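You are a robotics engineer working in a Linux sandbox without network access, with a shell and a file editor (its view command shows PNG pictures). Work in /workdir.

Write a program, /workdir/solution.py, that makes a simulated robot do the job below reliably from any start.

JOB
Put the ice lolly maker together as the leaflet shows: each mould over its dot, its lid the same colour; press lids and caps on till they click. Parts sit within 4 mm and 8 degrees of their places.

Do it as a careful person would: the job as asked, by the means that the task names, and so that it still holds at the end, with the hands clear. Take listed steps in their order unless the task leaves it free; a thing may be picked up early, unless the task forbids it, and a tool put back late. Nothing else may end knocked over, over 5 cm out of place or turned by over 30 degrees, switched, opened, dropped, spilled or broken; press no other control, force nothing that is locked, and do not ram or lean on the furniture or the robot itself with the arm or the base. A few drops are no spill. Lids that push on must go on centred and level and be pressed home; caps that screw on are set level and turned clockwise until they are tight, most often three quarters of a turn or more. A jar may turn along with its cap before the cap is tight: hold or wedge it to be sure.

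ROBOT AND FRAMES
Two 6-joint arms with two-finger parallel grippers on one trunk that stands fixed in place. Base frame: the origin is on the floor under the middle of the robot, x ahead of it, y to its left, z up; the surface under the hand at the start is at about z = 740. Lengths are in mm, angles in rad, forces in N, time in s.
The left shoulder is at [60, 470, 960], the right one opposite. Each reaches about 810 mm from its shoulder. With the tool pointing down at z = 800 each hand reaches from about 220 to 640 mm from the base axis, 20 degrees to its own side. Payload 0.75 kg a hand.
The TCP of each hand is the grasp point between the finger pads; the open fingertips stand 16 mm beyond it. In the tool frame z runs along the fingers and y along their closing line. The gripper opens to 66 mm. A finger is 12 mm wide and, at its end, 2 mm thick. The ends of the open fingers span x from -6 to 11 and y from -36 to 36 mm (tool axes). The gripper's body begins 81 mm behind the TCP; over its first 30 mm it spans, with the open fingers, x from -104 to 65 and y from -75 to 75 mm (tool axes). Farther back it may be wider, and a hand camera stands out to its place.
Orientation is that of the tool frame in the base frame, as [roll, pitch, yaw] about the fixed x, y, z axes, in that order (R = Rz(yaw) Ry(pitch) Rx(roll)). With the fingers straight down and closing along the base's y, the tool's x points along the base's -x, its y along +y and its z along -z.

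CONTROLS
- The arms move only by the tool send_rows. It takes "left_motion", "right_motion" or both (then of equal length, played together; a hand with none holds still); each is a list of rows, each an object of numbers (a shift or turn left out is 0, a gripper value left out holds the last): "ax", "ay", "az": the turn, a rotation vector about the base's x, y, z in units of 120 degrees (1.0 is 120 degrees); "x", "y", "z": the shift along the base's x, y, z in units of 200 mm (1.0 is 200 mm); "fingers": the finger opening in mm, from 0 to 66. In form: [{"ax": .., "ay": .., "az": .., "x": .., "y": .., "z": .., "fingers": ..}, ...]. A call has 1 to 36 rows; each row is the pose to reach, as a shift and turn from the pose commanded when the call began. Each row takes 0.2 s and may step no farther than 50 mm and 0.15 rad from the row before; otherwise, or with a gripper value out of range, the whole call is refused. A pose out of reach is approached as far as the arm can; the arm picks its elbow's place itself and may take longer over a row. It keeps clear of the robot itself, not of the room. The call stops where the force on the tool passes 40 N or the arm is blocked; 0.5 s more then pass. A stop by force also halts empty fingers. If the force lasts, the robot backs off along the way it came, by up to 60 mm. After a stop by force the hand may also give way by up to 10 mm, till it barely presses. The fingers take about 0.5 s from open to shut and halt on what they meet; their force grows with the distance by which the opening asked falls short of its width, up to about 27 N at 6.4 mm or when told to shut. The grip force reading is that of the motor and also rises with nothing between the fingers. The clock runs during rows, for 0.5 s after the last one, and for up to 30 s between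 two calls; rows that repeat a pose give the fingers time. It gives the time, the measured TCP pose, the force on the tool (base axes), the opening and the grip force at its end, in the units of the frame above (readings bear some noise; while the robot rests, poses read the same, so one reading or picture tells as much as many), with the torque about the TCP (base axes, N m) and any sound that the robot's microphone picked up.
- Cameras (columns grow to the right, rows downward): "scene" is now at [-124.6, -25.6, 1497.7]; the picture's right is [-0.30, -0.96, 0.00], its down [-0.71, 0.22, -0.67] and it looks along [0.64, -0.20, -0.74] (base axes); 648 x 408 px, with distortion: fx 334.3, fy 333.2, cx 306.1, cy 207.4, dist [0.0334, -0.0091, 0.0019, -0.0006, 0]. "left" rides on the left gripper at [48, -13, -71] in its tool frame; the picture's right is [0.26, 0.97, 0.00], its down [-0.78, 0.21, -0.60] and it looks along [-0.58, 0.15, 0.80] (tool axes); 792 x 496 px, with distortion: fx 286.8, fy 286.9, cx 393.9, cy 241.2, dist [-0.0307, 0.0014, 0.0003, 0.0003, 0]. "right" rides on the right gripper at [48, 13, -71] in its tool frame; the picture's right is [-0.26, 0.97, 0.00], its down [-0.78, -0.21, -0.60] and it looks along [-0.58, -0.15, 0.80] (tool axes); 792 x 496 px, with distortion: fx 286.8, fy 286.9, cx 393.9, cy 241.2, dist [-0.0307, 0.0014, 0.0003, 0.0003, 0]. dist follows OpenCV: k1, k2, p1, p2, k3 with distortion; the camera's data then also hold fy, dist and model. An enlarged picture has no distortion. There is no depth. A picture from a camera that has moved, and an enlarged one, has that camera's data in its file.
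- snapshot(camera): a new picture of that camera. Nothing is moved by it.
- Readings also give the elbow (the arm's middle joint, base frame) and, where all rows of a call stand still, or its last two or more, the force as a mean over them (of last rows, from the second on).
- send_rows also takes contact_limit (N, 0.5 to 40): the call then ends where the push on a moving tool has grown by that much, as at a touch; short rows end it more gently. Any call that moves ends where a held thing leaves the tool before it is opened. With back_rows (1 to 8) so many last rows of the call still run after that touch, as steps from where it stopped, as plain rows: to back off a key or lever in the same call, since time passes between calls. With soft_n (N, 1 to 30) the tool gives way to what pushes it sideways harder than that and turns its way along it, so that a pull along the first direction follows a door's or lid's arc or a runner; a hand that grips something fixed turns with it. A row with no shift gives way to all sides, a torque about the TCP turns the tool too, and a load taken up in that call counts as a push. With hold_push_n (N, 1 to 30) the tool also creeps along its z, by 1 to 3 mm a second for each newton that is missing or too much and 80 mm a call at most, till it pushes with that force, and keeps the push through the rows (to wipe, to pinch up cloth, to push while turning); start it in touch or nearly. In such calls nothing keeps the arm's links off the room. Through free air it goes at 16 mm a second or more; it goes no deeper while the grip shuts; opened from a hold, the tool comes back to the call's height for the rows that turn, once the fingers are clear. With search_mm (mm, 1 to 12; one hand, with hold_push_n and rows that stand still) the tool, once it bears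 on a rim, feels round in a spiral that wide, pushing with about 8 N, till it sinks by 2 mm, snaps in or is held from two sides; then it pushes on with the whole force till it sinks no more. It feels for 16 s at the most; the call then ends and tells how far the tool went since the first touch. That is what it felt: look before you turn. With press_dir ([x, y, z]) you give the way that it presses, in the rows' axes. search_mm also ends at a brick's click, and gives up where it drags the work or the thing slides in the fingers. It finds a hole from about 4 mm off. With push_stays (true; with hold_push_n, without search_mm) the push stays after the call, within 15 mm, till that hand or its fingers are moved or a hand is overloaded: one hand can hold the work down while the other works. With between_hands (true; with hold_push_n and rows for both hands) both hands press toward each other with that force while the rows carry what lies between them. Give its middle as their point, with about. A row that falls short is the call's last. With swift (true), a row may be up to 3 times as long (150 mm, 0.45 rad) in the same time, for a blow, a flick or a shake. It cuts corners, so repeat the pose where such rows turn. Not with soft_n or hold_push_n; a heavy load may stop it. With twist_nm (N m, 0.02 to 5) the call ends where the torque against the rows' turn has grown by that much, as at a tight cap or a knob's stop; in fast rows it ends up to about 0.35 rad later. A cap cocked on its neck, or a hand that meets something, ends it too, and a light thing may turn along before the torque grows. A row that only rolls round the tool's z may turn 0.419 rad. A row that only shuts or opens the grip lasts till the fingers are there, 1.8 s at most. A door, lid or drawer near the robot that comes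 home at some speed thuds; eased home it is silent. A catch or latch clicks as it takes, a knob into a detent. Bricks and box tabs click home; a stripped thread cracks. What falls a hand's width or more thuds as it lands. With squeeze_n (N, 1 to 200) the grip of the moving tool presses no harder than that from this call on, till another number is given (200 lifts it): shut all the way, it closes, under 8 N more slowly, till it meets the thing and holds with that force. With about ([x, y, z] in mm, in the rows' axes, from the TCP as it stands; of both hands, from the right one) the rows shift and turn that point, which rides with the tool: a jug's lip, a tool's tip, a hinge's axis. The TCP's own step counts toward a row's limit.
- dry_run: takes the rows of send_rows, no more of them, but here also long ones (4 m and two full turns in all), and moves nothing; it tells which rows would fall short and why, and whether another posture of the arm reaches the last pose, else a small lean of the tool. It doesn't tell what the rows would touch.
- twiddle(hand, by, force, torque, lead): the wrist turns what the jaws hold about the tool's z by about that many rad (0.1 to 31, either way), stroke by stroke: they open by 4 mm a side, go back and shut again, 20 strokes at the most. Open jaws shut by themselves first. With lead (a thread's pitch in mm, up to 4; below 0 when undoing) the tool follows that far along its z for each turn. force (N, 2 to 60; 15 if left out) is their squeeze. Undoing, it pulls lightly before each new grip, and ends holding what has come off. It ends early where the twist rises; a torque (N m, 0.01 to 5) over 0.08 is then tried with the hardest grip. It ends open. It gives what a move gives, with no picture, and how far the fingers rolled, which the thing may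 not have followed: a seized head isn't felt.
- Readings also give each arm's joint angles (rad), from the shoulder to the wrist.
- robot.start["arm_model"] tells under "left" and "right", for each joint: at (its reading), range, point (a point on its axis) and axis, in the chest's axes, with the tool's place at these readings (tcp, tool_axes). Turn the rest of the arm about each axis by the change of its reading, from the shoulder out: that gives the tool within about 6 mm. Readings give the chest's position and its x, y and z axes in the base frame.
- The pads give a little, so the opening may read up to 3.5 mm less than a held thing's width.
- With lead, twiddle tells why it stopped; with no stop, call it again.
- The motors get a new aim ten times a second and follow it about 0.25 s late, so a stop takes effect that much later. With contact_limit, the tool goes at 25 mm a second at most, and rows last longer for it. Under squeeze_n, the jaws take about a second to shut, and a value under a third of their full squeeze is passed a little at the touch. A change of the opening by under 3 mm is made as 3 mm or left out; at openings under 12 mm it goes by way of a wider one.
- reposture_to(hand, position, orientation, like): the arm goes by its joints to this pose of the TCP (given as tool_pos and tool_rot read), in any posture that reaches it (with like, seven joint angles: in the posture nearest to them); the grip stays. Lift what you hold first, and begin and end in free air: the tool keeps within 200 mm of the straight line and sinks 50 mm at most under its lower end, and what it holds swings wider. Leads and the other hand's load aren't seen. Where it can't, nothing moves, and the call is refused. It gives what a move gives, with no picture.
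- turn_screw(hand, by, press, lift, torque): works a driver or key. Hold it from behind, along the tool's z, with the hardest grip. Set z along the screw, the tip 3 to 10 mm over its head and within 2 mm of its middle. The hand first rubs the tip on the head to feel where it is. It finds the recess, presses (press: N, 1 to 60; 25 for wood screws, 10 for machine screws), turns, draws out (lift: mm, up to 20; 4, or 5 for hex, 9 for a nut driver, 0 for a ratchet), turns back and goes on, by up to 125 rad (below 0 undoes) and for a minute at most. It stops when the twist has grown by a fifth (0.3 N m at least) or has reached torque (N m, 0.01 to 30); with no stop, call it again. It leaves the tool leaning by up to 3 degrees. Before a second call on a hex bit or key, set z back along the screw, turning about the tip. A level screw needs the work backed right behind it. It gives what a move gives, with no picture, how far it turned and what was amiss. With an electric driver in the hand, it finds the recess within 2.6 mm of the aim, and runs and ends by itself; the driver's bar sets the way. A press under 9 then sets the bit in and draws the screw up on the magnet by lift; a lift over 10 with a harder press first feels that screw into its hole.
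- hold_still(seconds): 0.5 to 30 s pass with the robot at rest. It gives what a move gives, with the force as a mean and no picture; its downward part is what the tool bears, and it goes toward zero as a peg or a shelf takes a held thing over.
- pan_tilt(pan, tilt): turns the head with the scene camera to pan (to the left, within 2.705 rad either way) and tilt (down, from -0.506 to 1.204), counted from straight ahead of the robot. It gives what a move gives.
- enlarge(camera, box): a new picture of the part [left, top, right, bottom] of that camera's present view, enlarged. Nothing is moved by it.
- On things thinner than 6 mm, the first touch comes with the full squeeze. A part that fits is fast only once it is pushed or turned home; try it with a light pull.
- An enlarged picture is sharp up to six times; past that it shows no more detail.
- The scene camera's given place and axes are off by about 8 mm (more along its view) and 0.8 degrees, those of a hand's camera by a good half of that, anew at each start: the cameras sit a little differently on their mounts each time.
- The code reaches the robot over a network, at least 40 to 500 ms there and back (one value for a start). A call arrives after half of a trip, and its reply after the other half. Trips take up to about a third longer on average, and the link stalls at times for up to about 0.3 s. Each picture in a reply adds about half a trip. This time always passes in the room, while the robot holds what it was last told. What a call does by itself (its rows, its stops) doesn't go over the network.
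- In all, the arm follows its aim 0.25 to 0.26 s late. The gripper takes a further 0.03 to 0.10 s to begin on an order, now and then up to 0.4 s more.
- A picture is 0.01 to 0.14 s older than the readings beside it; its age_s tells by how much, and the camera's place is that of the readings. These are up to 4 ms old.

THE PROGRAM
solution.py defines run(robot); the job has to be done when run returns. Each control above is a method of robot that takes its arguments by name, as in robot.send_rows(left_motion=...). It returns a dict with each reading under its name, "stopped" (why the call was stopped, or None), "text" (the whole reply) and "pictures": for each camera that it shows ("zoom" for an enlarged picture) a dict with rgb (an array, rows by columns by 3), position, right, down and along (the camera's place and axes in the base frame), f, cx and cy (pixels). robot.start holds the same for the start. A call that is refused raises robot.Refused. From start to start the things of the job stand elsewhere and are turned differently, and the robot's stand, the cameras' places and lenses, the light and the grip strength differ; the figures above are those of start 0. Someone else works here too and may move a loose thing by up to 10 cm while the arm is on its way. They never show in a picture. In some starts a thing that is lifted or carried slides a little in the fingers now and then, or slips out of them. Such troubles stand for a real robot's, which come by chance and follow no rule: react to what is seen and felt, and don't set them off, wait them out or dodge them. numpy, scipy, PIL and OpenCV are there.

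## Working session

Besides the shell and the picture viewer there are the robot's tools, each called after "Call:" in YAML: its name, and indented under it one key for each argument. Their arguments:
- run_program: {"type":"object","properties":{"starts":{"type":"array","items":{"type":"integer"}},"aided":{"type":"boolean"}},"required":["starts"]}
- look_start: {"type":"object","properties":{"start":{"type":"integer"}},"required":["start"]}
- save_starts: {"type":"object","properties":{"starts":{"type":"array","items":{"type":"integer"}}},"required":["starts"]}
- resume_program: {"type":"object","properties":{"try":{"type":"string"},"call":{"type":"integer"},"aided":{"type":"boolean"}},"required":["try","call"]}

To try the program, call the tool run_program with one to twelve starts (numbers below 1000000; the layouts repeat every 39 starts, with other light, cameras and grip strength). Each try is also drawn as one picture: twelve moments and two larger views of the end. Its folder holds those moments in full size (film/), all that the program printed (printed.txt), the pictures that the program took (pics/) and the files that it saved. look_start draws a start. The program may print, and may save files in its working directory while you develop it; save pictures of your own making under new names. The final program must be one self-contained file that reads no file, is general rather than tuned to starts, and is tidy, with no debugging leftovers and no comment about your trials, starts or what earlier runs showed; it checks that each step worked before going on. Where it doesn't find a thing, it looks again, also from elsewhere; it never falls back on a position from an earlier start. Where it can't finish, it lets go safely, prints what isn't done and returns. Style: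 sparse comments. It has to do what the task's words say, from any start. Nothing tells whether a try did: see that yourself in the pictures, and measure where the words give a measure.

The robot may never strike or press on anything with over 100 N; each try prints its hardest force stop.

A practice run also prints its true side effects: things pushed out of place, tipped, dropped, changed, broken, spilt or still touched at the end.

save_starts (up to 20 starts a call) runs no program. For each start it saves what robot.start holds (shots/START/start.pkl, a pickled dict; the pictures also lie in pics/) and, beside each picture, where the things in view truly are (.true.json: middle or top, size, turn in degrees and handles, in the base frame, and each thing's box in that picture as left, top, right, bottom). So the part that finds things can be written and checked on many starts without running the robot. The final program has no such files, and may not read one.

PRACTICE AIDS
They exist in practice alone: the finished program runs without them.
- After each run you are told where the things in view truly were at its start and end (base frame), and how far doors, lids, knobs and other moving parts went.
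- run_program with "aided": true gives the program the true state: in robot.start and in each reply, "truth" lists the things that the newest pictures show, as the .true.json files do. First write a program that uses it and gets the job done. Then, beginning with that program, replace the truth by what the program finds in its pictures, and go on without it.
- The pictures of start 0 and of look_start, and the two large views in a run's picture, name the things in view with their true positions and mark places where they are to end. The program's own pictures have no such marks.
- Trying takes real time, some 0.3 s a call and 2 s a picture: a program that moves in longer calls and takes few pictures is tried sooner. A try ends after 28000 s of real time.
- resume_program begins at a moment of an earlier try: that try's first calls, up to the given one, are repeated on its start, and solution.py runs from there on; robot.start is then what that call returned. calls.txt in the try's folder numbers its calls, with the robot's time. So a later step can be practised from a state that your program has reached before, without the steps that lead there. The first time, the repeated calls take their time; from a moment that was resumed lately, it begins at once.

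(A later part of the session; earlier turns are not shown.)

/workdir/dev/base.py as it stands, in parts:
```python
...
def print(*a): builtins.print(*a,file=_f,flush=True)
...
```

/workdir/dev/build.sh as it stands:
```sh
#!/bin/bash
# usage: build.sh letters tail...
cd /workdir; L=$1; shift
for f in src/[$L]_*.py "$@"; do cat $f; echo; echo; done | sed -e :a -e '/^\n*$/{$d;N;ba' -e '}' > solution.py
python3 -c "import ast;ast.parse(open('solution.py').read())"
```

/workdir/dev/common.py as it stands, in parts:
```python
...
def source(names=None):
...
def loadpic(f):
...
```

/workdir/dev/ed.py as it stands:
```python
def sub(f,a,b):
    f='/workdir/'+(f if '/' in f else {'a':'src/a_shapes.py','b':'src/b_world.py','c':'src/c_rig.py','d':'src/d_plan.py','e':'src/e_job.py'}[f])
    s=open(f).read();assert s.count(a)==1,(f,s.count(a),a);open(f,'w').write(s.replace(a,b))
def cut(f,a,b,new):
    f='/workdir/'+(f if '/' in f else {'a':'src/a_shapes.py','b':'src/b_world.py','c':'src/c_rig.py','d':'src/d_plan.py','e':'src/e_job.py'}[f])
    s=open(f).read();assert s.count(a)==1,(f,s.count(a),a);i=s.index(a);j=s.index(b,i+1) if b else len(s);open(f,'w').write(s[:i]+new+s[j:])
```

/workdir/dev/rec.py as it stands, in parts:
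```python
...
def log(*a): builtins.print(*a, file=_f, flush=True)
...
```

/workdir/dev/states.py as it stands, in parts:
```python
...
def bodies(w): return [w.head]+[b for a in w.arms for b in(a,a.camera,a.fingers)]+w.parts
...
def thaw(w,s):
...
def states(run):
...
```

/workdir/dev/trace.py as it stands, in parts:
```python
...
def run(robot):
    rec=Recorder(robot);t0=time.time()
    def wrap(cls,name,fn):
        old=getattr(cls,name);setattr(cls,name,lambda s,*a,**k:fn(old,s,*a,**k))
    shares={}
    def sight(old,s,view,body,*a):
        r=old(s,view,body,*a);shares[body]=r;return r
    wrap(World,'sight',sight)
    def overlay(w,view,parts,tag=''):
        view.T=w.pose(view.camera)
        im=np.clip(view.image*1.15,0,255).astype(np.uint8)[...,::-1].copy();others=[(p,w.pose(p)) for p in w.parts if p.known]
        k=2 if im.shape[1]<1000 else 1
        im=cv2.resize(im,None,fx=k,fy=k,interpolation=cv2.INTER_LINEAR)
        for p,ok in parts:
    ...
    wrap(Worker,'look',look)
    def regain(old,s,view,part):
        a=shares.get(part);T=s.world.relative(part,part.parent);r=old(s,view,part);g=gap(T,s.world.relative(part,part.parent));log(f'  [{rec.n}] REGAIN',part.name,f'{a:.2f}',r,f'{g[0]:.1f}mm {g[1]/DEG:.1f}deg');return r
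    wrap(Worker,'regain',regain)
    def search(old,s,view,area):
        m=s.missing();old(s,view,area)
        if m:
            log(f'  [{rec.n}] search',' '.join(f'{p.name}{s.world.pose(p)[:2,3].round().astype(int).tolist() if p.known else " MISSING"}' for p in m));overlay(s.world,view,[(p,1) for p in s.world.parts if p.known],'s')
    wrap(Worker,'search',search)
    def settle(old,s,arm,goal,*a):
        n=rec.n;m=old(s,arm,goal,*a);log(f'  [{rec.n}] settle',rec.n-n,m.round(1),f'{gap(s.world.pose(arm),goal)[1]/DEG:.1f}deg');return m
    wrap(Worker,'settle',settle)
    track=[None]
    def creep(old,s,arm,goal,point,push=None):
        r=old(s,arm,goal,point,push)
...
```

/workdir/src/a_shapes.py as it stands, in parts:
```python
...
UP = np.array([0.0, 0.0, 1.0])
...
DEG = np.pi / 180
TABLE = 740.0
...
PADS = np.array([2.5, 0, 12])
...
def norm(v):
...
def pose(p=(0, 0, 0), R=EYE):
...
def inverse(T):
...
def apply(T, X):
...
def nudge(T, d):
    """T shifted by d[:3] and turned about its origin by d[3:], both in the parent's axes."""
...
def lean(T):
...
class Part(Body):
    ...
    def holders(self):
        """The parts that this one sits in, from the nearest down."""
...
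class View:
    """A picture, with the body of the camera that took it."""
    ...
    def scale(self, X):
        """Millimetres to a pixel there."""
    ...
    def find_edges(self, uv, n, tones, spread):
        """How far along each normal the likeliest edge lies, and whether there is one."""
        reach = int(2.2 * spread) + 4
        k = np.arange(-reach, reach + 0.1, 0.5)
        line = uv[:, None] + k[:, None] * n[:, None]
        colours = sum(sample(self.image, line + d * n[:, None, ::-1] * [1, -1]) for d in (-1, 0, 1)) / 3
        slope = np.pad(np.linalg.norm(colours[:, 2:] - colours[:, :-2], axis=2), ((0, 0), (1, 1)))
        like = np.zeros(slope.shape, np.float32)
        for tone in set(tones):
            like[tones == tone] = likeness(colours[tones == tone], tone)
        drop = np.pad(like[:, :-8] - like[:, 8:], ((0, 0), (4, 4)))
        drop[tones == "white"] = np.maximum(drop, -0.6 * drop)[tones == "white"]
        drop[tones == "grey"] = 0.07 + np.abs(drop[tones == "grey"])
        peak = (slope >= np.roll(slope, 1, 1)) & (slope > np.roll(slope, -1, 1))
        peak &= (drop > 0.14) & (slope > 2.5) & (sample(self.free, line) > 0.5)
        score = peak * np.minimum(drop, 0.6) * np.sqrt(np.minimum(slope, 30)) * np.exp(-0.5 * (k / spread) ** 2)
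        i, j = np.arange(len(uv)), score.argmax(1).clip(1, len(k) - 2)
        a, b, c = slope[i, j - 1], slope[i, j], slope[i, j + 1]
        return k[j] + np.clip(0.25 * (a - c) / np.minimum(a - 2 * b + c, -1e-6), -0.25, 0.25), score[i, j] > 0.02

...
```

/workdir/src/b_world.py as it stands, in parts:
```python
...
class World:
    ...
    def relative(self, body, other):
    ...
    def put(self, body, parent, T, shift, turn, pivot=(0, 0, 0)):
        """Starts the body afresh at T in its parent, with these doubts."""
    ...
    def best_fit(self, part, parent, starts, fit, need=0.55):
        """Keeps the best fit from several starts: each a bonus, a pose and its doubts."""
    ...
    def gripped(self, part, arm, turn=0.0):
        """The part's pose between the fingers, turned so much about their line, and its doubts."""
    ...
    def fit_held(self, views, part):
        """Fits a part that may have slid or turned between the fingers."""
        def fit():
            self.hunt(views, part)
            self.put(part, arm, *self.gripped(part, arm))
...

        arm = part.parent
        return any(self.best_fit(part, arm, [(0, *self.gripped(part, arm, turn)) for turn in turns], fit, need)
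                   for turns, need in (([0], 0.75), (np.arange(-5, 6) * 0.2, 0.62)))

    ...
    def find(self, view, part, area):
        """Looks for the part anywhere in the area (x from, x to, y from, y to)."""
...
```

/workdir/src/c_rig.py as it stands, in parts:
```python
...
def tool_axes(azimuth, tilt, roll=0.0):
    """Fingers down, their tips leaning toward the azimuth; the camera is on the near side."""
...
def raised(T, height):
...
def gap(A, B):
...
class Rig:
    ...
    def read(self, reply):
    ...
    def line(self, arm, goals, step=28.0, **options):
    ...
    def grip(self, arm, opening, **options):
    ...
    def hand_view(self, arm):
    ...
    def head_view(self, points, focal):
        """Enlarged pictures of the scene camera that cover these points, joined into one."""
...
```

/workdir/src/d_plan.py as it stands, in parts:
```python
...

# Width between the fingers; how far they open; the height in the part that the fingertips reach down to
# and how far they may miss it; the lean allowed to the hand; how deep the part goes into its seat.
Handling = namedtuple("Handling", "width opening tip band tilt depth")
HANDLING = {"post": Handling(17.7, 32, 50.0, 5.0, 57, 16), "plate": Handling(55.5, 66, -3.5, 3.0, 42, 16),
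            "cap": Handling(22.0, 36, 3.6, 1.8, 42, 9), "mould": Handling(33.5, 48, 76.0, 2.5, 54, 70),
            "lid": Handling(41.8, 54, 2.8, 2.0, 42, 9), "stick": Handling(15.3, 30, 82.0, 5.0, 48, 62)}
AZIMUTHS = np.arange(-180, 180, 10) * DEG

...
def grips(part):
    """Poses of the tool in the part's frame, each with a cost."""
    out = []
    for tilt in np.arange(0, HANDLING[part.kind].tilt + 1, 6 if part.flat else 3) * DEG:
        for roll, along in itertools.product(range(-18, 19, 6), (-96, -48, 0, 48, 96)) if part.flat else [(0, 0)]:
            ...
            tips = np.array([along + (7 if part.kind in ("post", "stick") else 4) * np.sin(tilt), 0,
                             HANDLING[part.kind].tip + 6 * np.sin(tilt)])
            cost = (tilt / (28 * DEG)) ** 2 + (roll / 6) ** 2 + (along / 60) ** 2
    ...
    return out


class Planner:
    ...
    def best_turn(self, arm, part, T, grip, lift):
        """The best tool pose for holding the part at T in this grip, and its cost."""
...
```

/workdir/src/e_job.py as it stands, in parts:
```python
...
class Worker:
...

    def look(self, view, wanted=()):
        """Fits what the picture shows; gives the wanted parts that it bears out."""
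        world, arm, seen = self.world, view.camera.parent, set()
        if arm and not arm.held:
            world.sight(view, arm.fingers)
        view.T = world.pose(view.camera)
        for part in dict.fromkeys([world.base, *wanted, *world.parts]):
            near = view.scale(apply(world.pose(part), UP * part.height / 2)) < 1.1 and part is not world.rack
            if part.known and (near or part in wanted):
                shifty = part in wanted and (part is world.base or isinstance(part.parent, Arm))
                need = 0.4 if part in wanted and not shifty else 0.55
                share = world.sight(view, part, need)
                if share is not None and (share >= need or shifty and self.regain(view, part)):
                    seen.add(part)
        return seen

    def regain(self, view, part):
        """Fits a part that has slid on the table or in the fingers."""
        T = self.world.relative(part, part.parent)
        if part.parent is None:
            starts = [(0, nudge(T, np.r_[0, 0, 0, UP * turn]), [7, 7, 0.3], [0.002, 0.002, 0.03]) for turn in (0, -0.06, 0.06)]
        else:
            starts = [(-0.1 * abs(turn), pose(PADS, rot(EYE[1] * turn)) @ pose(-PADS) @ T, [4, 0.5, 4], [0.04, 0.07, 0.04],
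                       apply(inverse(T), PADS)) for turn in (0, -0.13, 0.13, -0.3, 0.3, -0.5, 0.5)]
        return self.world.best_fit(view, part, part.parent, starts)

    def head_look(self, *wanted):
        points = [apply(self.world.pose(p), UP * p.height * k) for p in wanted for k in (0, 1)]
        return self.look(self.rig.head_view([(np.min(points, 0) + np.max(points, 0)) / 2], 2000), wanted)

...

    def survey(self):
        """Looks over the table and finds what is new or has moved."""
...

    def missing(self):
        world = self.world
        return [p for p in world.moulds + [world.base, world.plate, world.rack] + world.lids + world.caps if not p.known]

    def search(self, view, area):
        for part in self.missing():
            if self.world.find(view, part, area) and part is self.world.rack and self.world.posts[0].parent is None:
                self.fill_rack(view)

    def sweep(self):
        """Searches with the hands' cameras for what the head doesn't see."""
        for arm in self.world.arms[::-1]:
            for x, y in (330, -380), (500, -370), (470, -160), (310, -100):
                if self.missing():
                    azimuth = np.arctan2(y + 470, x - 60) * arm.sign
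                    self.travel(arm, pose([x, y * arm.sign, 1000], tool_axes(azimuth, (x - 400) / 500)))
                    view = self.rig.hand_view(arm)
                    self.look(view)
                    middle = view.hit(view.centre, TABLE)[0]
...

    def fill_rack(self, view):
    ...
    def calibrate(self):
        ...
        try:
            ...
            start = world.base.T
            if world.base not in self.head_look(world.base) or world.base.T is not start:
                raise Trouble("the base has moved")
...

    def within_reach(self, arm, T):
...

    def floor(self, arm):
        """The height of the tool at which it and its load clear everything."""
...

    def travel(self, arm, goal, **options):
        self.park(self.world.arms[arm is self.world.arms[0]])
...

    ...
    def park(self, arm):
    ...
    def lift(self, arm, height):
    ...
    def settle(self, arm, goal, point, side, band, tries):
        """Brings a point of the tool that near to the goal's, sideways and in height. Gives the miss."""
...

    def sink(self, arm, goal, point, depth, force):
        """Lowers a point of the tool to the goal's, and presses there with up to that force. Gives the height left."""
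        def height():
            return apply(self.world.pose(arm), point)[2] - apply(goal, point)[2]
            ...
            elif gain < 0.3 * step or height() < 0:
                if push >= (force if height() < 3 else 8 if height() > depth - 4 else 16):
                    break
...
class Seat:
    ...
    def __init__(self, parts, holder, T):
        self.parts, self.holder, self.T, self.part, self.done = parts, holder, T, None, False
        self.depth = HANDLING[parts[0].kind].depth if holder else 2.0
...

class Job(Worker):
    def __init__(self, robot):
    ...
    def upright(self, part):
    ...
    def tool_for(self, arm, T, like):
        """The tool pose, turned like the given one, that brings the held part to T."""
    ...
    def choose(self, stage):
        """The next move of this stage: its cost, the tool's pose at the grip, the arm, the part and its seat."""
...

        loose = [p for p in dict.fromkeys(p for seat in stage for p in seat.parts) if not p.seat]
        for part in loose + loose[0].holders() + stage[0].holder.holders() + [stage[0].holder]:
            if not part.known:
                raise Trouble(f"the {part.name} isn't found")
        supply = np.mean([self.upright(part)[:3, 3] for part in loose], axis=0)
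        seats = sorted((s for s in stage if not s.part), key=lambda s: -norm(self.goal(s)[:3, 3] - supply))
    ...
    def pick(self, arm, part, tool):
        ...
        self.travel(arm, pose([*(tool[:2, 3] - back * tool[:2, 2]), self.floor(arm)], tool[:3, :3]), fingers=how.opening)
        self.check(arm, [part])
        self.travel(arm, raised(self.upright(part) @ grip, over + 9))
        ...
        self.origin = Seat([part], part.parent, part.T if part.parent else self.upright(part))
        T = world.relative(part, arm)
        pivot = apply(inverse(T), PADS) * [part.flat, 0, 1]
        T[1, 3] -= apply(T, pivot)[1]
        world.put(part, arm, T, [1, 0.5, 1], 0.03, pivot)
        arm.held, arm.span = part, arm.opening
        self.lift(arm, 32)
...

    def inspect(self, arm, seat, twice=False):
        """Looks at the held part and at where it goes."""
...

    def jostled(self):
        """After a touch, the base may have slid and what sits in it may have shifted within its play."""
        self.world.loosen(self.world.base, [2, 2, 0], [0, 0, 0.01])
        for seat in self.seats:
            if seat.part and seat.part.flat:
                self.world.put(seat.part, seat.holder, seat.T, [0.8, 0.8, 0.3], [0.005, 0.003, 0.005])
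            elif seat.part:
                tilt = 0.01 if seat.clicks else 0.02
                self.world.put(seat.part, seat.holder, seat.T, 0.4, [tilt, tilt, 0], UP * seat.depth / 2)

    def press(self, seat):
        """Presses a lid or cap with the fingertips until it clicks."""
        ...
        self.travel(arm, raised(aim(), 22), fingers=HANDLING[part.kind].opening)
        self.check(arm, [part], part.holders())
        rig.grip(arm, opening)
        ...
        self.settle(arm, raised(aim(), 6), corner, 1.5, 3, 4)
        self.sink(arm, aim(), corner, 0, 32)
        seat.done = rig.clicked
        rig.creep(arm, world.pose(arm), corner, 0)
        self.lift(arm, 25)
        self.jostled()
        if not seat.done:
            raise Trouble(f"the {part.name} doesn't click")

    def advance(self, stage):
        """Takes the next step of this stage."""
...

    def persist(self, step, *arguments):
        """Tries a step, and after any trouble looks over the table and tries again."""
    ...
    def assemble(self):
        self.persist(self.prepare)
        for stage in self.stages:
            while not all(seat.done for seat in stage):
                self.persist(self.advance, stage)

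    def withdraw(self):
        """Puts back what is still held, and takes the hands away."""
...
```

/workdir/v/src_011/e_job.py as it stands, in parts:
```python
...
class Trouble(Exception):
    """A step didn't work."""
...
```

View /workdir/v/a.png

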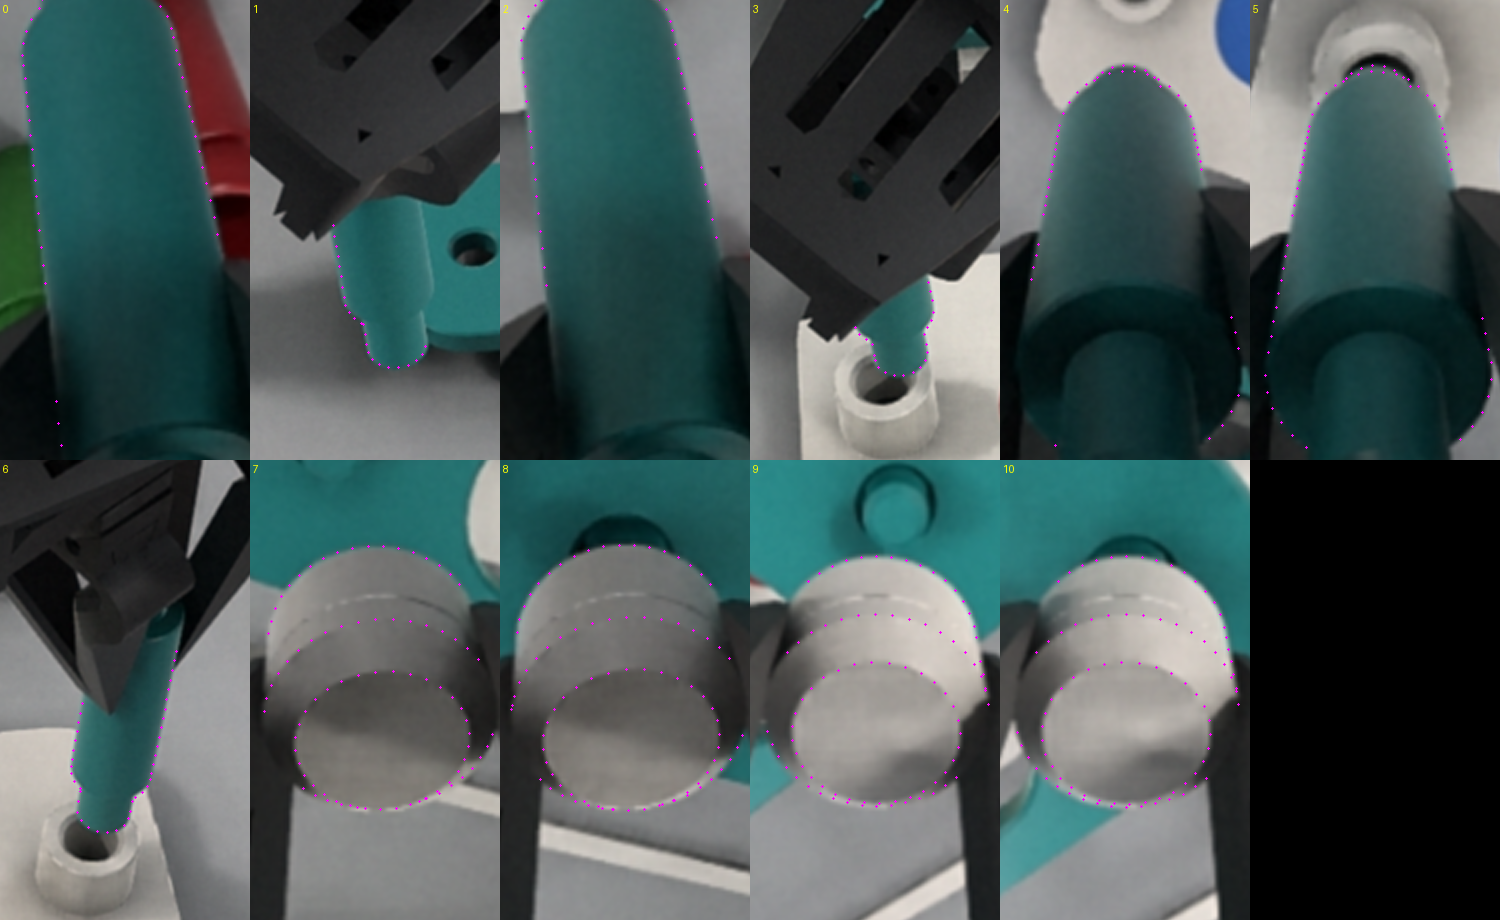

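```bash
cd /workdir/dev && python3 - <<'EOF'
from ed import *
sub('a','''        drop[tones == "grey"] = 0.07 + np.abs(drop[tones == "grey"])
''','''        pale = np.roll(np.ptp(colours, axis=2) < 0.3 * colours.max(2) + 6, 5, 1)
        drop[tones == "grey"] = ((0.07 + np.abs(drop)) * pale)[tones == "grey"]
''')
cut('d','# Width between','AZIMUTHS =','''# Width between the fingers; how far they open; the height in the part that the fingertips reach down to
# and how far they may miss it; the hand's least and greatest lean; how deep the part goes into its seat.
Handling = namedtuple("Handling", "width opening tip band least most depth")
HANDLING = {"post": Handling(17.7, 32, 50.0, 5.0, 9, 57, 16), "plate": Handling(55.5, 66, -3.5, 3.0, 0, 42, 16),
            "cap": Handling(22.0, 36, 3.6, 1.8, 0, 42, 9), "mould": Handling(33.5, 48, 76.0, 2.5, 0, 54, 70),
            "lid": Handling(41.8, 54, 2.8, 2.0, 0, 42, 9), "stick": Handling(15.3, 30, 82.0, 5.0, 18, 48, 62)}
''')
sub('d','''    out = []
    for tilt in np.arange(0, HANDLING[part.kind].tilt + 1,''','''    how, out = HANDLING[part.kind], []
    for tilt in np.arange(how.least, how.most + 1,''')
sub('d','HANDLING[part.kind].tip','how.tip')
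cut('e','    def look(self','    def survey','''    def look(self, view, wanted=()):
        """Fits the standing parts that the picture shows; gives those that it bears out."""
        world, arm, seen = self.world, view.camera.parent, set()
        if arm and not arm.held:
            world.sight(view, arm.fingers)
        view.T = world.pose(view.camera)
        for part in dict.fromkeys([world.base, *wanted, *world.parts]):
            near = view.scale(apply(world.pose(part), UP * part.height / 2)) < 1.1 and part is not world.rack
            if part.known and not isinstance(part.parent, Arm) and (near or part in wanted):
                need = 0.42 if part in wanted and part is not world.base else 0.55
                share = world.sight(view, part, need)
                if share is not None and (share >= need or part is world.base and part in wanted and world.regain(view, part)):
                    seen.add(part)
        return seen

    def close_up(self, *parts):
        points = [apply(self.world.pose(part), UP * part.height * k) for part in parts for k in (0, 1)]
        return self.rig.head_view([(np.min(points, 0) + np.max(points, 0)) / 2], 2000)

    def sees(self, arm, part):
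        """Whether the hand's camera, or else the head's, shows the part where it is taken to be."""
        wanted = [part] + [holder for holder in part.holders() if holder is not self.world.rack]
        return part in self.look(self.rig.hand_view(arm), wanted) or part in self.look(self.close_up(part), wanted)

    def check(self, arm, part):
        if not self.sees(arm, part):
            raise Trouble(f"the {part.name} isn't seen where it should be")

''')
cut('e','    def missing(self','    def sweep','''    def missing(self):
        world = self.world
        first = world.moulds + [world.base, world.plate, world.rack] + world.lids + world.caps
        return [p for p in first if not p.known] + [p for p in world.posts + world.sticks if p.parent and not p.known]

    def search(self, view, area):
        world = self.world
        for part in self.missing():
            if part.seat and world.best_fit(part, part.seat.holder, [(0, part.seat.T, 0.5, [0.02, 0.02, 0])],
                                            lambda: world.sight(view, part)):
                continue
            if part.kind not in ("post", "stick") and world.find(view, part, area):
                if part.seat:
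                    part.seat.part = part.seat = None
                if part is world.rack and world.posts[0].parent is None:
                    self.fill_rack(view)

''')
sub('e','not in self.head_look(world.base) or','not in self.look(self.close_up(world.base), [world.base]) or')
cut('e','    def sink(self','        def height','''    def sink(self, arm, goal, point, depth, forces):
        """Lowers a point of the tool to the goal's; gives the height left.

        Where it sticks it pushes, up to these forces: at the rim, on the way in, and at the end.
        """
''')
sub('e','''(force if height() < 3 else 8 if height() > depth - 4 else 16):''','''forces[2 if height() < 3 else 0 if height() > depth - 8 else 1]:''')
cut('e','        self.parts, self.holder, self.T, self.part, self.done','class Job','''        self.parts, self.holder, self.T, self.part = parts, holder, T, None
        self.depth = HANDLING[parts[0].kind].depth if holder else 2.0
        self.unclicked = bool(holder) and parts[0].kind in ("cap", "lid")
        if holder and holder.kind == "rack":
            self.depth = holder.height - T[2, 3]

    @property
    def done(self):
        return bool(self.part) and self.part.known and not self.unclicked


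''')
sub('e','''        loose = [p for p in dict.fromkeys(p for seat in stage for p in seat.parts) if not p.seat]
        for part in loose + loose[0].holders() + stage[0].holder.holders() + [stage[0].holder]:
            if not part.known:
                raise Trouble(f"the {part.name} isn't found")
''','''        loose = [p for p in dict.fromkeys(p for seat in stage for p in seat.parts) if p.known and not p.seat]
''')
s=open('/workdir/src/e_job.py').read().replace('self.check(arm, [part])','self.check(arm, part)').replace('self.check(arm, [part], part.holders())','self.check(arm, part)');open('/workdir/src/e_job.py','w').write(s)
sub('e','''        T = world.relative(part, arm)
        pivot = apply(inverse(T), PADS) * [part.flat, 0, 1]
        T[1, 3] -= apply(T, pivot)[1]
        world.put(part, arm, T, [1, 0.5, 1], 0.03, pivot)
''','''        world.put(part, arm, *world.gripped(part, arm))
''')
cut('e','    def inspect(self','    def jostled','''    def inspect(self, arm, seat, twice):
        """Looks at where the held part goes, and tells whether the part itself was made out."""
        world, part = self.world, arm.held
        under = [seat.holder] + seat.holder.holders() + world.posts * part.flat if seat.holder else []
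        views = [self.rig.hand_view(arm)]
        found = self.look(views[0], under).intersection(under) or not under
        if found and not twice and world.fit_held(views, part):
            return True
        views.append(self.close_up(part, *under[:1]))
        if not self.look(views[1], under).intersection(under) and not found:
            raise Trouble(f"the {seat.holder.name} isn't seen where it should be")
        return world.fit_held(views, part) or world.fit_held(views[:1], part)

    def sits(self, part, seat):
        T, goal = self.world.pose(part), self.goal(seat)
        miss = apply(T, UP * seat.depth) - apply(goal, UP * seat.depth)
        return norm(miss[:2]) < (3.5 if seat.holder else 20) and miss[2] < 3 and lean(T) < (2 if part.flat else 8) * DEG

    def place(self, arm, seat):
        world, rig, part = self.world, self.rig, arm.held
        slender = part.kind in ("post", "stick")
        forces = (0, 0, 0) if not seat.holder else (8, 8, 20) if seat.unclicked else (4 if slender else 8, 12, 4)

        def best_tool():
            tool, cost = self.planner.best_turn(arm, part, self.goal(seat), inverse(world.relative(part, arm)), seat.depth + 12)
            if cost == np.inf:
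                raise Trouble(f"the {part.name} can't be brought to its place in this grip")
            return tool

        def aim(twice):
            if not self.inspect(arm, seat, twice):
                raise Trouble(f"the {part.name} isn't made out in the fingers")
            like = self.tool_for(arm, self.goal(seat), tool)
            return like if gap(like, tool)[1] < 6 * DEG else best_tool()

        tool = best_tool()
        self.travel(arm, raised(tool, max(self.ceiling() + 20 * part.flat - self.goal(seat)[2, 3], seat.depth + 20)))
        tool = aim(False)
        for attempt, offset in enumerate([(0, 0), (0, 0), (1.5, 0), (-1.5, 0), (0, 1.5), (0, -1.5)]):
            for _ in range(3):
                rig.line(arm, [self.within_reach(arm, raised(tool, seat.depth + 10))])
                tool, before = aim(slender or part.flat or attempt > 0), tool
                if gap(tool, before)[1] < 3 * DEG:
                    break
            goal, foot = nudge(tool, np.r_[offset, 0, 0, 0, 0]), world.relative(part, arm)[:3, 3]
            rig.clicked = False
            self.settle(arm, raised(goal, seat.depth + 4.5), foot, 1.0, 3.2, 4)
            left = self.sink(arm, goal, foot, seat.depth, forces)
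            rig.creep(arm, world.pose(arm), foot, 0)
            self.jostled()
            if rig.clicked and seat.unclicked:
                return self.release(arm, seat)
            if left < 3 and (self.sits(part, seat) if self.inspect(arm, seat, slender) else attempt > 1 and left > -2):
                return self.release(arm, seat)
            self.lift(arm, seat.depth + 10 - left)
            self.jostled()
            if left < seat.depth - 8:
                tool = aim(True)
        self.planner.shunned.append((arm, tool))
        raise Trouble(f"the {part.name} doesn't go into its place")

    def release(self, arm, seat):
        part, how = arm.held, HANDLING[arm.held.kind]
        T = seat.T if seat.holder else pose([*self.upright(part)[:2, 3], part.rest], self.upright(part)[:3, :3])
        arm.held = None
        self.rig.grip(arm, how.opening)
        self.world.put(part, seat.holder, T, [2, 2, 0.3], [0.002, 0.002, 0.02 * part.flat])
        if seat in self.seats:
            seat.part, part.seat = part, seat
            seat.unclicked &= not self.rig.clicked
        self.jostled()
        self.lift(arm, part.height - how.tip + 14)
        if not self.sees(arm, part):
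            part.known = False
            raise Trouble(f"the {part.name} isn't seen where it was put")

''')
sub('e','''        for seat in self.seats:
            if seat.part and seat.part.flat:
                self.world.put(seat.part, seat.holder, seat.T, [0.8, 0.8, 0.3], [0.005, 0.003, 0.005])
            elif seat.part:
                tilt = 0.01 if seat.clicks else 0.02
''','''        for seat in self.seats:
            if seat.part and seat.part.known and seat.part.flat:
                self.world.put(seat.part, seat.holder, seat.T, [0.8, 0.8, 0.3], [0.005, 0.003, 0.005])
            elif seat.part and seat.part.known:
                tilt = 0.01 if seat.part.kind in ("cap", "lid") else 0.02
''')
cut('e','    def floor(self','    def travel','''    def ceiling(self):
        """A height that clears everything on the table."""
        world = self.world
        tops = [world.pose(p)[2, 3] + p.height for p in world.parts if p.known and not isinstance(p.parent, Arm)]
        return max(tops + [TABLE + 120]) + 25

    def floor(self, arm):
        """The height of the tool at which it and its load clear everything."""
        hanging = self.world.pose(arm)[2, 3] - self.world.pose(arm.held)[2, 3] + 20 * arm.held.flat if arm.held else 0
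        return self.ceiling() + max(hanging, 25)

''')
sub('e','''        self.sink(arm, aim(), corner, 0, 32)
        seat.done = rig.clicked
''','''        self.sink(arm, aim(), corner, 0, (8, 8, 32))
        seat.unclicked = not rig.clicked
''')
sub('e','''        if not seat.done:
            raise Trouble(f"the {part.name} doesn't click")''','''        if seat.unclicked:
            raise Trouble(f"the {part.name} doesn't click")''')
cut('e','    def advance(self','    def persist','''    def advance(self):
        """Takes the next step; with all done, it checks the work. True once that is borne out."""
        stage = next((stage for stage in self.stages if not all(seat.done for seat in stage)), None)
        if not stage:
            return self.review()
        for seat in stage:
            for part in seat.parts + seat.parts[0].holders() + [self.world.base]:
                if not part.known:
                    raise Trouble(f"the {part.name} isn't found")
            if seat.part and seat.unclicked:
                return self.press(seat)
        if not any(arm.held for arm in self.world.arms):
            _, tool, self.arm, part, self.target = self.choose(stage)
            self.pick(self.arm, part, tool)
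        self.place(self.arm, self.target)

    def review(self):
        world, parts = self.world, [seat.part for seat in self.seats]
        for arm in world.arms:
            self.park(arm)
        doubtful = set(parts) - self.look(self.close_up(*parts), parts + [world.base])
        for arm in world.arms:
            if doubtful:
                x, y = world.pose(world.base)[:2, 3]
                self.travel(arm, pose([x - 120, y - 90 * arm.sign, self.floor(arm)], tool_axes(0.5 * arm.sign, 0.1)))
                doubtful -= self.look(self.rig.hand_view(arm), parts + [world.base])
        for part in doubtful:
            part.known = False
        if doubtful:
            raise Trouble("not all parts are seen in their places")
        return True

''')
cut('e','        for stage in self.stages:\n            while','    def withdraw','''        for _ in range(3 * len(self.seats)):
            if self.persist(self.advance):
                break

''')
# trace
cut('dev/trace.py','    def regain(old','    def search(old','''    def regain(old,s,view,part):
        a=shares.get(part);T=s.pose(part);r=old(s,view,part);g=gap(T,s.pose(part));log(f'  [{rec.n}] REGAIN',part.name,f'{a:.2f}',r,f'{g[0]:.1f}mm {g[1]/DEG:.1f}deg');return r
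    wrap(World,'regain',regain)
    def held(old,s,views,part):
        T=s.relative(part,part.parent);every.clear();r=old(s,views,part);U=s.relative(part,part.parent);d=norm((T-U)[:3,3]);a=np.arccos(min(1,T[:3,2]@U[:3,2]))/DEG
        log(f'  [{rec.n}]','look held' if r and d<2.5 and a<3 and len(every)<=2 else 'HELD',part.name,r,np.array(every[:2],float),f'd{d:.1f} {a:.1f}deg lean {lean(s.pose(part))/DEG:.1f}')
        for k,v in enumerate(views): overlay(s,v,[(part,r)],f'h{k}')
        return r
    wrap(World,'fit_held',held)
    def sits(old,s,part,seat):
        r=old(s,part,seat);T=s.world.pose(part);log(f'  [{rec.n}]','look sits' if r else 'NOT SITTING',(apply(T,UP*seat.depth)-apply(s.goal(seat),UP*seat.depth)).round(1),f'{lean(T)/DEG:.1f}');return r
    wrap(Job,'sits',sits)
''')
sub('dev/trace.py','shares={}\n','shares={};every=[]\n')
sub('dev/trace.py','shares[body]=r;return r','shares[body]=r;every.append(r);return r')
EOF
cat > t_look.py <<'EOF'
from states import *
exec(source('abc'))
S=states(sys.argv[1]);kinds=sys.argv[2].split(',');out=[]
for n in S:
    if S[n]['big']: continue
    w=World();thaw(w,S[n]);v=View(loadpic(S[n]['file']),bodies(w)[S[n]['cam']]);r=[]
    if not any(p.known and p.kind in kinds for p in w.parts): continue
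    w.sight(v,w.base)
    for k,p in enumerate(w.parts):
        if p.known and p.kind in kinds and not isinstance(p.parent,Arm) and v.scale(w.pose(p)[:3,3])<1.0:
            s=w.sight(v,p,.42)
            if s is not None: r.append(f'{k}{p.parent.kind[0] if p.parent else ""}:{s:.2f}')
    if r: out.append(f'{n}{"H" if S[n]["cam"]==0 else ""} '+' '.join(r))
print(' | '.join(out[int(sys.argv[3]):]))
EOF
python3 t_look.py 012 stick -24; python3 t_look.py 012 cap 0 | cut -c1-2500; python3 t_held.py 012 stick 3 | cut -c1-150
```

```text
433 17r:0.82 | 436 17r:0.81 18r:0.83 | 440 15l:0.85 | 442 15l:0.90 | 443H 15l:0.89 | 463 15l:0.87 17l:0.85 | 465 16r:0.97 18r:0.94 | 467 16r:0.90 18r:0.85 | 471 16r:0.86 18r:0.84 | 475 15l:0.93 17l:0.92 | 477 17l:0.88 | 478H 15l:0.90 17l:0.91 | 492 17l:0.96 | 493H 15l:0.91 17l:0.89 | 511 16l:0.03 17l:0.83 | 512H 15l:0.93 16l:0.07 17l:0.85 | 521 18r:0.96 | 523 18r:0.89 | 527 18r:0.87 | 531 16l:0.04 | 533 16l:0.06 | 534H 15l:0.91 16l:0.05 17l:0.89 | 549 18l:0.04 | 550H 15l:0.88 16l:0.26 17l:0.86 18l:0.14
12 5:0.82 | 17 5:0.97 6:1.00 | 19 5:0.97 | 21H 5:0.82 | 80 5:0.71 | 90 5:0.81 | 92 5:0.83 | 107 5:0.81 | 110 5:0.98 | 112 5:0.89 | 115 5:0.93 | 136 5p:0.78 | 139 6:0.98 | 141 6:0.93 | 144 6:0.88 | 166 6p:0.89 | 168 6p:1.00 | 177 5p:0.77 | 179 5p:0.88 | 194 5p:0.94 | 204 5p:1.00 | 226 5p:0.88 | 228 6p:0.89 | 230 5p:0.79 6p:1.00 | 234 5p:0.81 | 259 6p:0.95 | 268 6p:0.89 | 270 6p:0.90 | 285 6p:0.85 | 299 6p:0.86 | 316 6p:0.95 | 344 6p:0.82 | 346 5p:0.98 | 355 5p:0.93 | 357 5p:0.98 | 369 5p:0.98 | 371 5p:0.97 | 373 5p:0.88 | 382 5p:0.96 | 384 5p:0.88 | 400 5p:0.95 | 411 6p:0.93 | 413 6p:0.97 | 414H 6p:0.79 | 429 6p:0.97 | 440 6p:0.90 | 442 6p:1.00 | 443H 5p:0.88 6p:0.79 | 465 5p:1.00 | 478H 5p:0.89 6p:0.82 | 492 5p:0.41 | 493H 5p:0.93 6p:0.89 | 512H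 5p:0.89 6p:0.88 | 531 5p:0.89 | 533 5p:0.92 | 534H 5p:0.87 | 549 5p:0.91 | 550H 5p:0.89
411 stick True [0.85] foot(tool) [42.7  0.1 89.7] axis [-26.6  -0.1] t0.2 | 0.0 0.0 0.0
413 stick True [0.82 0.86] foot(tool) [42.7  0.1 89.5] axis [-26.5  -0.1] t0.3 | 0.1 0.1 0.1
440 stick True [0.84] foot(tool) [30.9  0.8 95.1] axis [-18.2  -0.5] t0.2 | 0.0 0.0 0.1
442 stick True [0.81 0.88] foot(tool) [30.8  0.8 95.1] axis [-18.2  -0.5] t0.3 | 0.0 0.0 0.0
475 stick True [0.79] foot(tool) [16.   0.5 97.1] axis [-9.1 -0.3] t0.2 | 0.0 0.2 0.1
477 stick True [0.9  0.88] foot(tool) [16.   0.5 97.6] axis [-9.3 -0.3] t0.3 | 0.0 0.1 0.0
492 stick False [0.47 0.11 0.58 0.43 0.61 0.44 0.57 0.32 0.65 0.05 0.57 0.09 0.47 0.11 0.53 0.09 0.31 0.15 0.18 0.17 0.2  0.18 0.34 0.31] foot(tool) [
531 stick True [0.74 0.49 0.5  0.61 0.47 0.76 0.74 0.76 0.47 0.48 0.33 0.24] foot(tool) [ 7.9 -0.9 98.2] axis [-3.9  0.5] t1.3 | 0.2 0.9 0.1
533 stick True [0.87 0.79] foot(tool) [ 8.  -0.9 97.6] axis [-3.8  0.5] t0.3 | 0.0 0.1 0.4
```

```bash
cd /workdir && sed -i 's/np.arange(-5, 6) \* 0.2, 0.62/np.arange(-5, 6) * 0.2, 0.68/' src/b_world.py && dev/build.sh abcde dev/rec.py dev/trace.py && cat > dev/sum.sh <<'EOF'
#!/bin/bash
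# anomalies of runs
for d in /workdir/runs/$1*/; do echo "== $(basename $d)"; grep -E "TROUBLE|REGAIN|HELD|NOT SIT|PRESS|RELAY|MISSING|!!|END|Error|File|cost ([4-9]|[1-9][0-9])\." $d/log.txt | cut -c1-${2:-170} | head -${3:-40}; done
EOF
chmod +x dev/sum.sh
```

```text
(no output)
```

Call:
run_program:
  starts: [1,2,3,4]
  aided: true

```text
start 1: the program ran to its end; ended at 1046 s after 638 calls; force stops 0; side effects: none; picture: runs/013_start1/film.png
truly, at the start (base frame, mm): lolly stand base middle [418.0, -51.0, 754.0], turned -96.0 degrees; mould plate middle [539.0, -67.0, 757.0], turned -90.0 degrees; stand post middle [462.0, -248.0, 793.0], turned -79.0 degrees; stand post middle [511.0, -238.0, 793.0], turned -79.0 degrees; red lolly mould middle [289.0, 285.0, 784.0], turned 30.0 degrees; lolly stick middle [471.0, -292.0, 795.0], turned -79.0 degrees; yellow lolly mould middle [292.0, 42.0, 784.0], turned -34.0 degrees; lolly stick middle [479.0, -336.0, 795.0], turned -79.0 degrees; green lolly mould middle [521.0, 137.0, 784.0], turned 171.0 degrees; lolly stick middle [520.0, -282.0, 795.0], turned -79.0 degrees; blue lolly mould middle [425.0, 201.0, 784.0], turned 116.0 degrees; lolly stick middle [528.0, -326.0, 795.0], turned -79.0 degrees; post cap middle [512.0, 199.0, 748.0], turned 68.0 degrees; post cap middle [250.0, 140.0, 748.0], turned 90.0 degrees; red mould lid middle [283.0, -278.0, 750.0], turned 31.0 degrees; yellow mould lid middle [373.0, -343.0, 750.0], turned -134.0 degrees
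truly, at the end (base frame, mm): lolly stand base middle [418.0, -52.0, 754.0], turned -96.0 degrees; mould plate middle [419.0, -51.0, 827.0], turned -97.0 degrees; stand post middle [431.0, 63.0, 796.0], turned -9.0 degrees; stand post middle [405.0, -166.0, 796.0], turned 8.0 degrees; red lolly mould middle [427.0, 20.0, 805.0], turned -30.0 degrees; lolly stick middle [416.0, -74.0, 849.0], turned -30.0 degrees; yellow lolly mould middle [421.0, -28.0, 805.0], turned -52.0 degrees; lolly stick middle [411.0, -123.0, 849.0], turned -72.0 degrees; green lolly mould middle [416.0, -75.0, 805.0], turned 171.0 degrees; lolly stick middle [427.0, 20.0, 849.0], turned -21.0 degrees; blue lolly mould middle [411.0, -123.0, 805.0], turned -174.0 degrees; lolly stick middle [421.0, -28.0, 849.0], turned -51.0 degrees; post cap middle [405.0, -166.0, 840.0], turned -1.0 degrees; post cap middle [431.0, 63.0, 840.0], turned 150.0 degrees; red mould lid middle [427.0, 20.0, 850.0], turned -39.0 degrees; yellow mould lid middle [421.0, -28.0, 850.0], turned -12.0 degrees
Trouble: the fingers don't get round the cap.
Trouble: the fingers don't get round the cap.
Trouble: the fingers don't get round the cap.
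The lolly maker is put together.

start 2: the program ran to its end; ended at 778 s after 536 calls; force stops 0; side effects: none; picture: runs/013_start2/film.png
truly, at the start (base frame, mm): lolly stand base middle [471.0, -11.0, 754.0], turned -100.0 degrees; mould plate middle [603.0, -8.0, 757.0], turned -87.0 degrees; stand post middle [477.0, -248.0, 793.0], turned -74.0 degrees; stand post middle [525.0, -234.0, 793.0], turned -74.0 degrees; red lolly mould middle [548.0, 226.0, 784.0], turned 29.0 degrees; lolly stick middle [489.0, -292.0, 795.0], turned -74.0 degrees; yellow lolly mould middle [429.0, 333.0, 784.0], turned -2.0 degrees; lolly stick middle [502.0, -335.0, 795.0], turned -74.0 degrees; green lolly mould middle [582.0, 308.0, 784.0], turned 178.0 degrees; lolly stick middle [537.0, -277.0, 795.0], turned -74.0 degrees; blue lolly mould middle [348.0, 136.0, 784.0], turned -88.0 degrees; lolly stick middle [550.0, -321.0, 795.0], turned -74.0 degrees; post cap middle [363.0, 60.0, 748.0], turned 40.0 degrees; post cap middle [376.0, 14.0, 748.0], turned 14.0 degrees; red mould lid middle [320.0, -213.0, 750.0], turned -144.0 degrees; yellow mould lid middle [683.0, -206.0, 750.0], turned 8.0 degrees
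truly, at the end (base frame, mm): lolly stand base middle [472.0, -10.0, 754.0], turned -100.0 degrees; mould plate middle [473.0, -9.0, 827.0], turned -100.0 degrees; stand post middle [453.0, -123.0, 796.0], turned 2.0 degrees; stand post middle [492.0, 104.0, 796.0], turned 12.0 degrees; red lolly mould middle [484.0, 61.0, 805.0], turned 0.0 degrees; lolly stick middle [461.0, -81.0, 849.0], turned -81.0 degrees; yellow lolly mould middle [476.0, 14.0, 805.0], turned -102.0 degrees; lolly stick middle [468.0, -33.0, 849.0], turned -21.0 degrees; green lolly mould middle [468.0, -33.0, 805.0], turned -140.0 degrees; lolly stick middle [485.0, 61.0, 849.0], turned 30.0 degrees; blue lolly mould middle [461.0, -81.0, 805.0], turned -76.0 degrees; lolly stick middle [476.0, 13.0, 849.0], turned -71.0 degrees; post cap middle [492.0, 104.0, 840.0], turned -51.0 degrees; post cap middle [453.0, -123.0, 840.0], turned 33.0 degrees; red mould lid middle [484.0, 61.0, 850.0], turned -33.0 degrees; yellow mould lid middle [476.0, 14.0, 850.0], turned 48.0 degrees
The lolly maker is put together.

start 3: the program ran to its end; ended at 998 s after 586 calls; force stops 0; side effects: none; picture: runs/013_start3/film.png
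truly, at the start (base frame, mm): lolly stand base middle [487.0, -124.0, 754.0], turned -91.0 degrees; mould plate middle [599.0, -110.0, 757.0], turned -88.0 degrees; stand post middle [500.0, -300.0, 793.0], turned -85.0 degrees; stand post middle [549.0, -296.0, 793.0], turned -85.0 degrees; red lolly mould middle [417.0, 86.0, 784.0], turned 9.0 degrees; lolly stick middle [504.0, -345.0, 795.0], turned -85.0 degrees; yellow lolly mould middle [684.0, 65.0, 784.0], turned -6.0 degrees; lolly stick middle [508.0, -390.0, 795.0], turned -85.0 degrees; green lolly mould middle [680.0, 196.0, 784.0], turned 152.0 degrees; lolly stick middle [554.0, -340.0, 795.0], turned -85.0 degrees; blue lolly mould middle [539.0, 186.0, 784.0], turned -5.0 degrees; lolly stick middle [558.0, -385.0, 795.0], turned -85.0 degrees; post cap middle [369.0, -225.0, 748.0], turned 132.0 degrees; post cap middle [303.0, -124.0, 748.0], turned 73.0 degrees; red mould lid middle [362.0, -426.0, 750.0], turned 7.0 degrees; yellow mould lid middle [617.0, -457.0, 750.0], turned -21.0 degrees
truly, at the end (base frame, mm): lolly stand base middle [487.0, -123.0, 754.0], turned -91.0 degrees; mould plate middle [488.0, -123.0, 827.0], turned -91.0 degrees; stand post middle [489.0, -8.0, 796.0], turned -2.0 degrees; stand post middle [485.0, -238.0, 796.0], turned 1.0 degrees; red lolly mould middle [489.0, -51.0, 805.0], turned -21.0 degrees; lolly stick middle [485.0, -195.0, 849.0], turned -91.0 degrees; yellow lolly mould middle [488.0, -99.0, 805.0], turned 34.0 degrees; lolly stick middle [487.0, -148.0, 849.0], turned -31.0 degrees; green lolly mould middle [487.0, -148.0, 805.0], turned 128.0 degrees; lolly stick middle [489.0, -51.0, 849.0], turned -70.0 degrees; blue lolly mould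 middle [485.0, -195.0, 805.0], turned -66.0 degrees; lolly stick middle [488.0, -99.0, 849.0], turned -50.0 degrees; post cap middle [485.0, -238.0, 840.0], turned 122.0 degrees; post cap middle [490.0, -8.0, 840.0], turned 3.0 degrees; red mould lid middle [489.0, -51.0, 850.0], turned -53.0 degrees; yellow mould lid middle [488.0, -99.0, 850.0], turned 40.0 degrees
The lolly maker is put together.

start 4: the program ran to its end; ended at 795 s after 534 calls; force stops 0; side effects: none; picture: runs/013_start4/film.png
truly, at the start (base frame, mm): lolly stand base middle [415.0, -69.0, 754.0], turned -91.0 degrees; mould plate middle [546.0, -123.0, 757.0], turned -93.0 degrees; stand post middle [401.0, -247.0, 793.0], turned -91.0 degrees; stand post middle [451.0, -248.0, 793.0], turned -91.0 degrees; red lolly mould middle [581.0, 129.0, 784.0], turned -113.0 degrees; lolly stick middle [400.0, -292.0, 795.0], turned -91.0 degrees; yellow lolly mould middle [458.0, 137.0, 784.0], turned -53.0 degrees; lolly stick middle [399.0, -337.0, 795.0], turned -91.0 degrees; green lolly mould middle [359.0, 298.0, 784.0], turned 94.0 degrees; lolly stick middle [450.0, -293.0, 795.0], turned -91.0 degrees; blue lolly mould middle [618.0, 221.0, 784.0], turned -7.0 degrees; lolly stick middle [449.0, -338.0, 795.0], turned -91.0 degrees; post cap middle [365.0, 182.0, 748.0], turned -121.0 degrees; post cap middle [330.0, -230.0, 748.0], turned 101.0 degrees; red mould lid middle [264.0, -317.0, 750.0], turned 59.0 degrees; yellow mould lid middle [311.0, -166.0, 750.0], turned -51.0 degrees
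truly, at the end (base frame, mm): lolly stand base middle [415.0, -69.0, 754.0], turned -91.0 degrees; mould plate middle [415.0, -68.0, 827.0], turned -91.0 degrees; stand post middle [418.0, 46.0, 796.0], turned 8.0 degrees; stand post middle [413.0, -184.0, 796.0], turned -129.0 degrees; red lolly mould middle [417.0, 5.0, 805.0], turned -133.0 degrees; lolly stick middle [414.0, -92.0, 849.0], turned -111.0 degrees; yellow lolly mould middle [416.0, -43.0, 805.0], turned -53.0 degrees; lolly stick middle [413.0, -139.0, 849.0], turned -110.0 degrees; green lolly mould middle [414.0, -92.0, 805.0], turned -16.0 degrees; lolly stick middle [417.0, 4.0, 849.0], turned -101.0 degrees; blue lolly mould middle [413.0, -139.0, 805.0], turned -86.0 degrees; lolly stick middle [416.0, -43.0, 849.0], turned -101.0 degrees; post cap middle [418.0, 46.0, 840.0], turned -171.0 degrees; post cap middle [413.0, -184.0, 840.0], turned 142.0 degrees; red mould lid middle [417.0, 5.0, 850.0], turned -171.0 degrees; yellow mould lid middle [416.0, -43.0, 850.0], turned 20.0 degrees
The lolly maker is put together.
```

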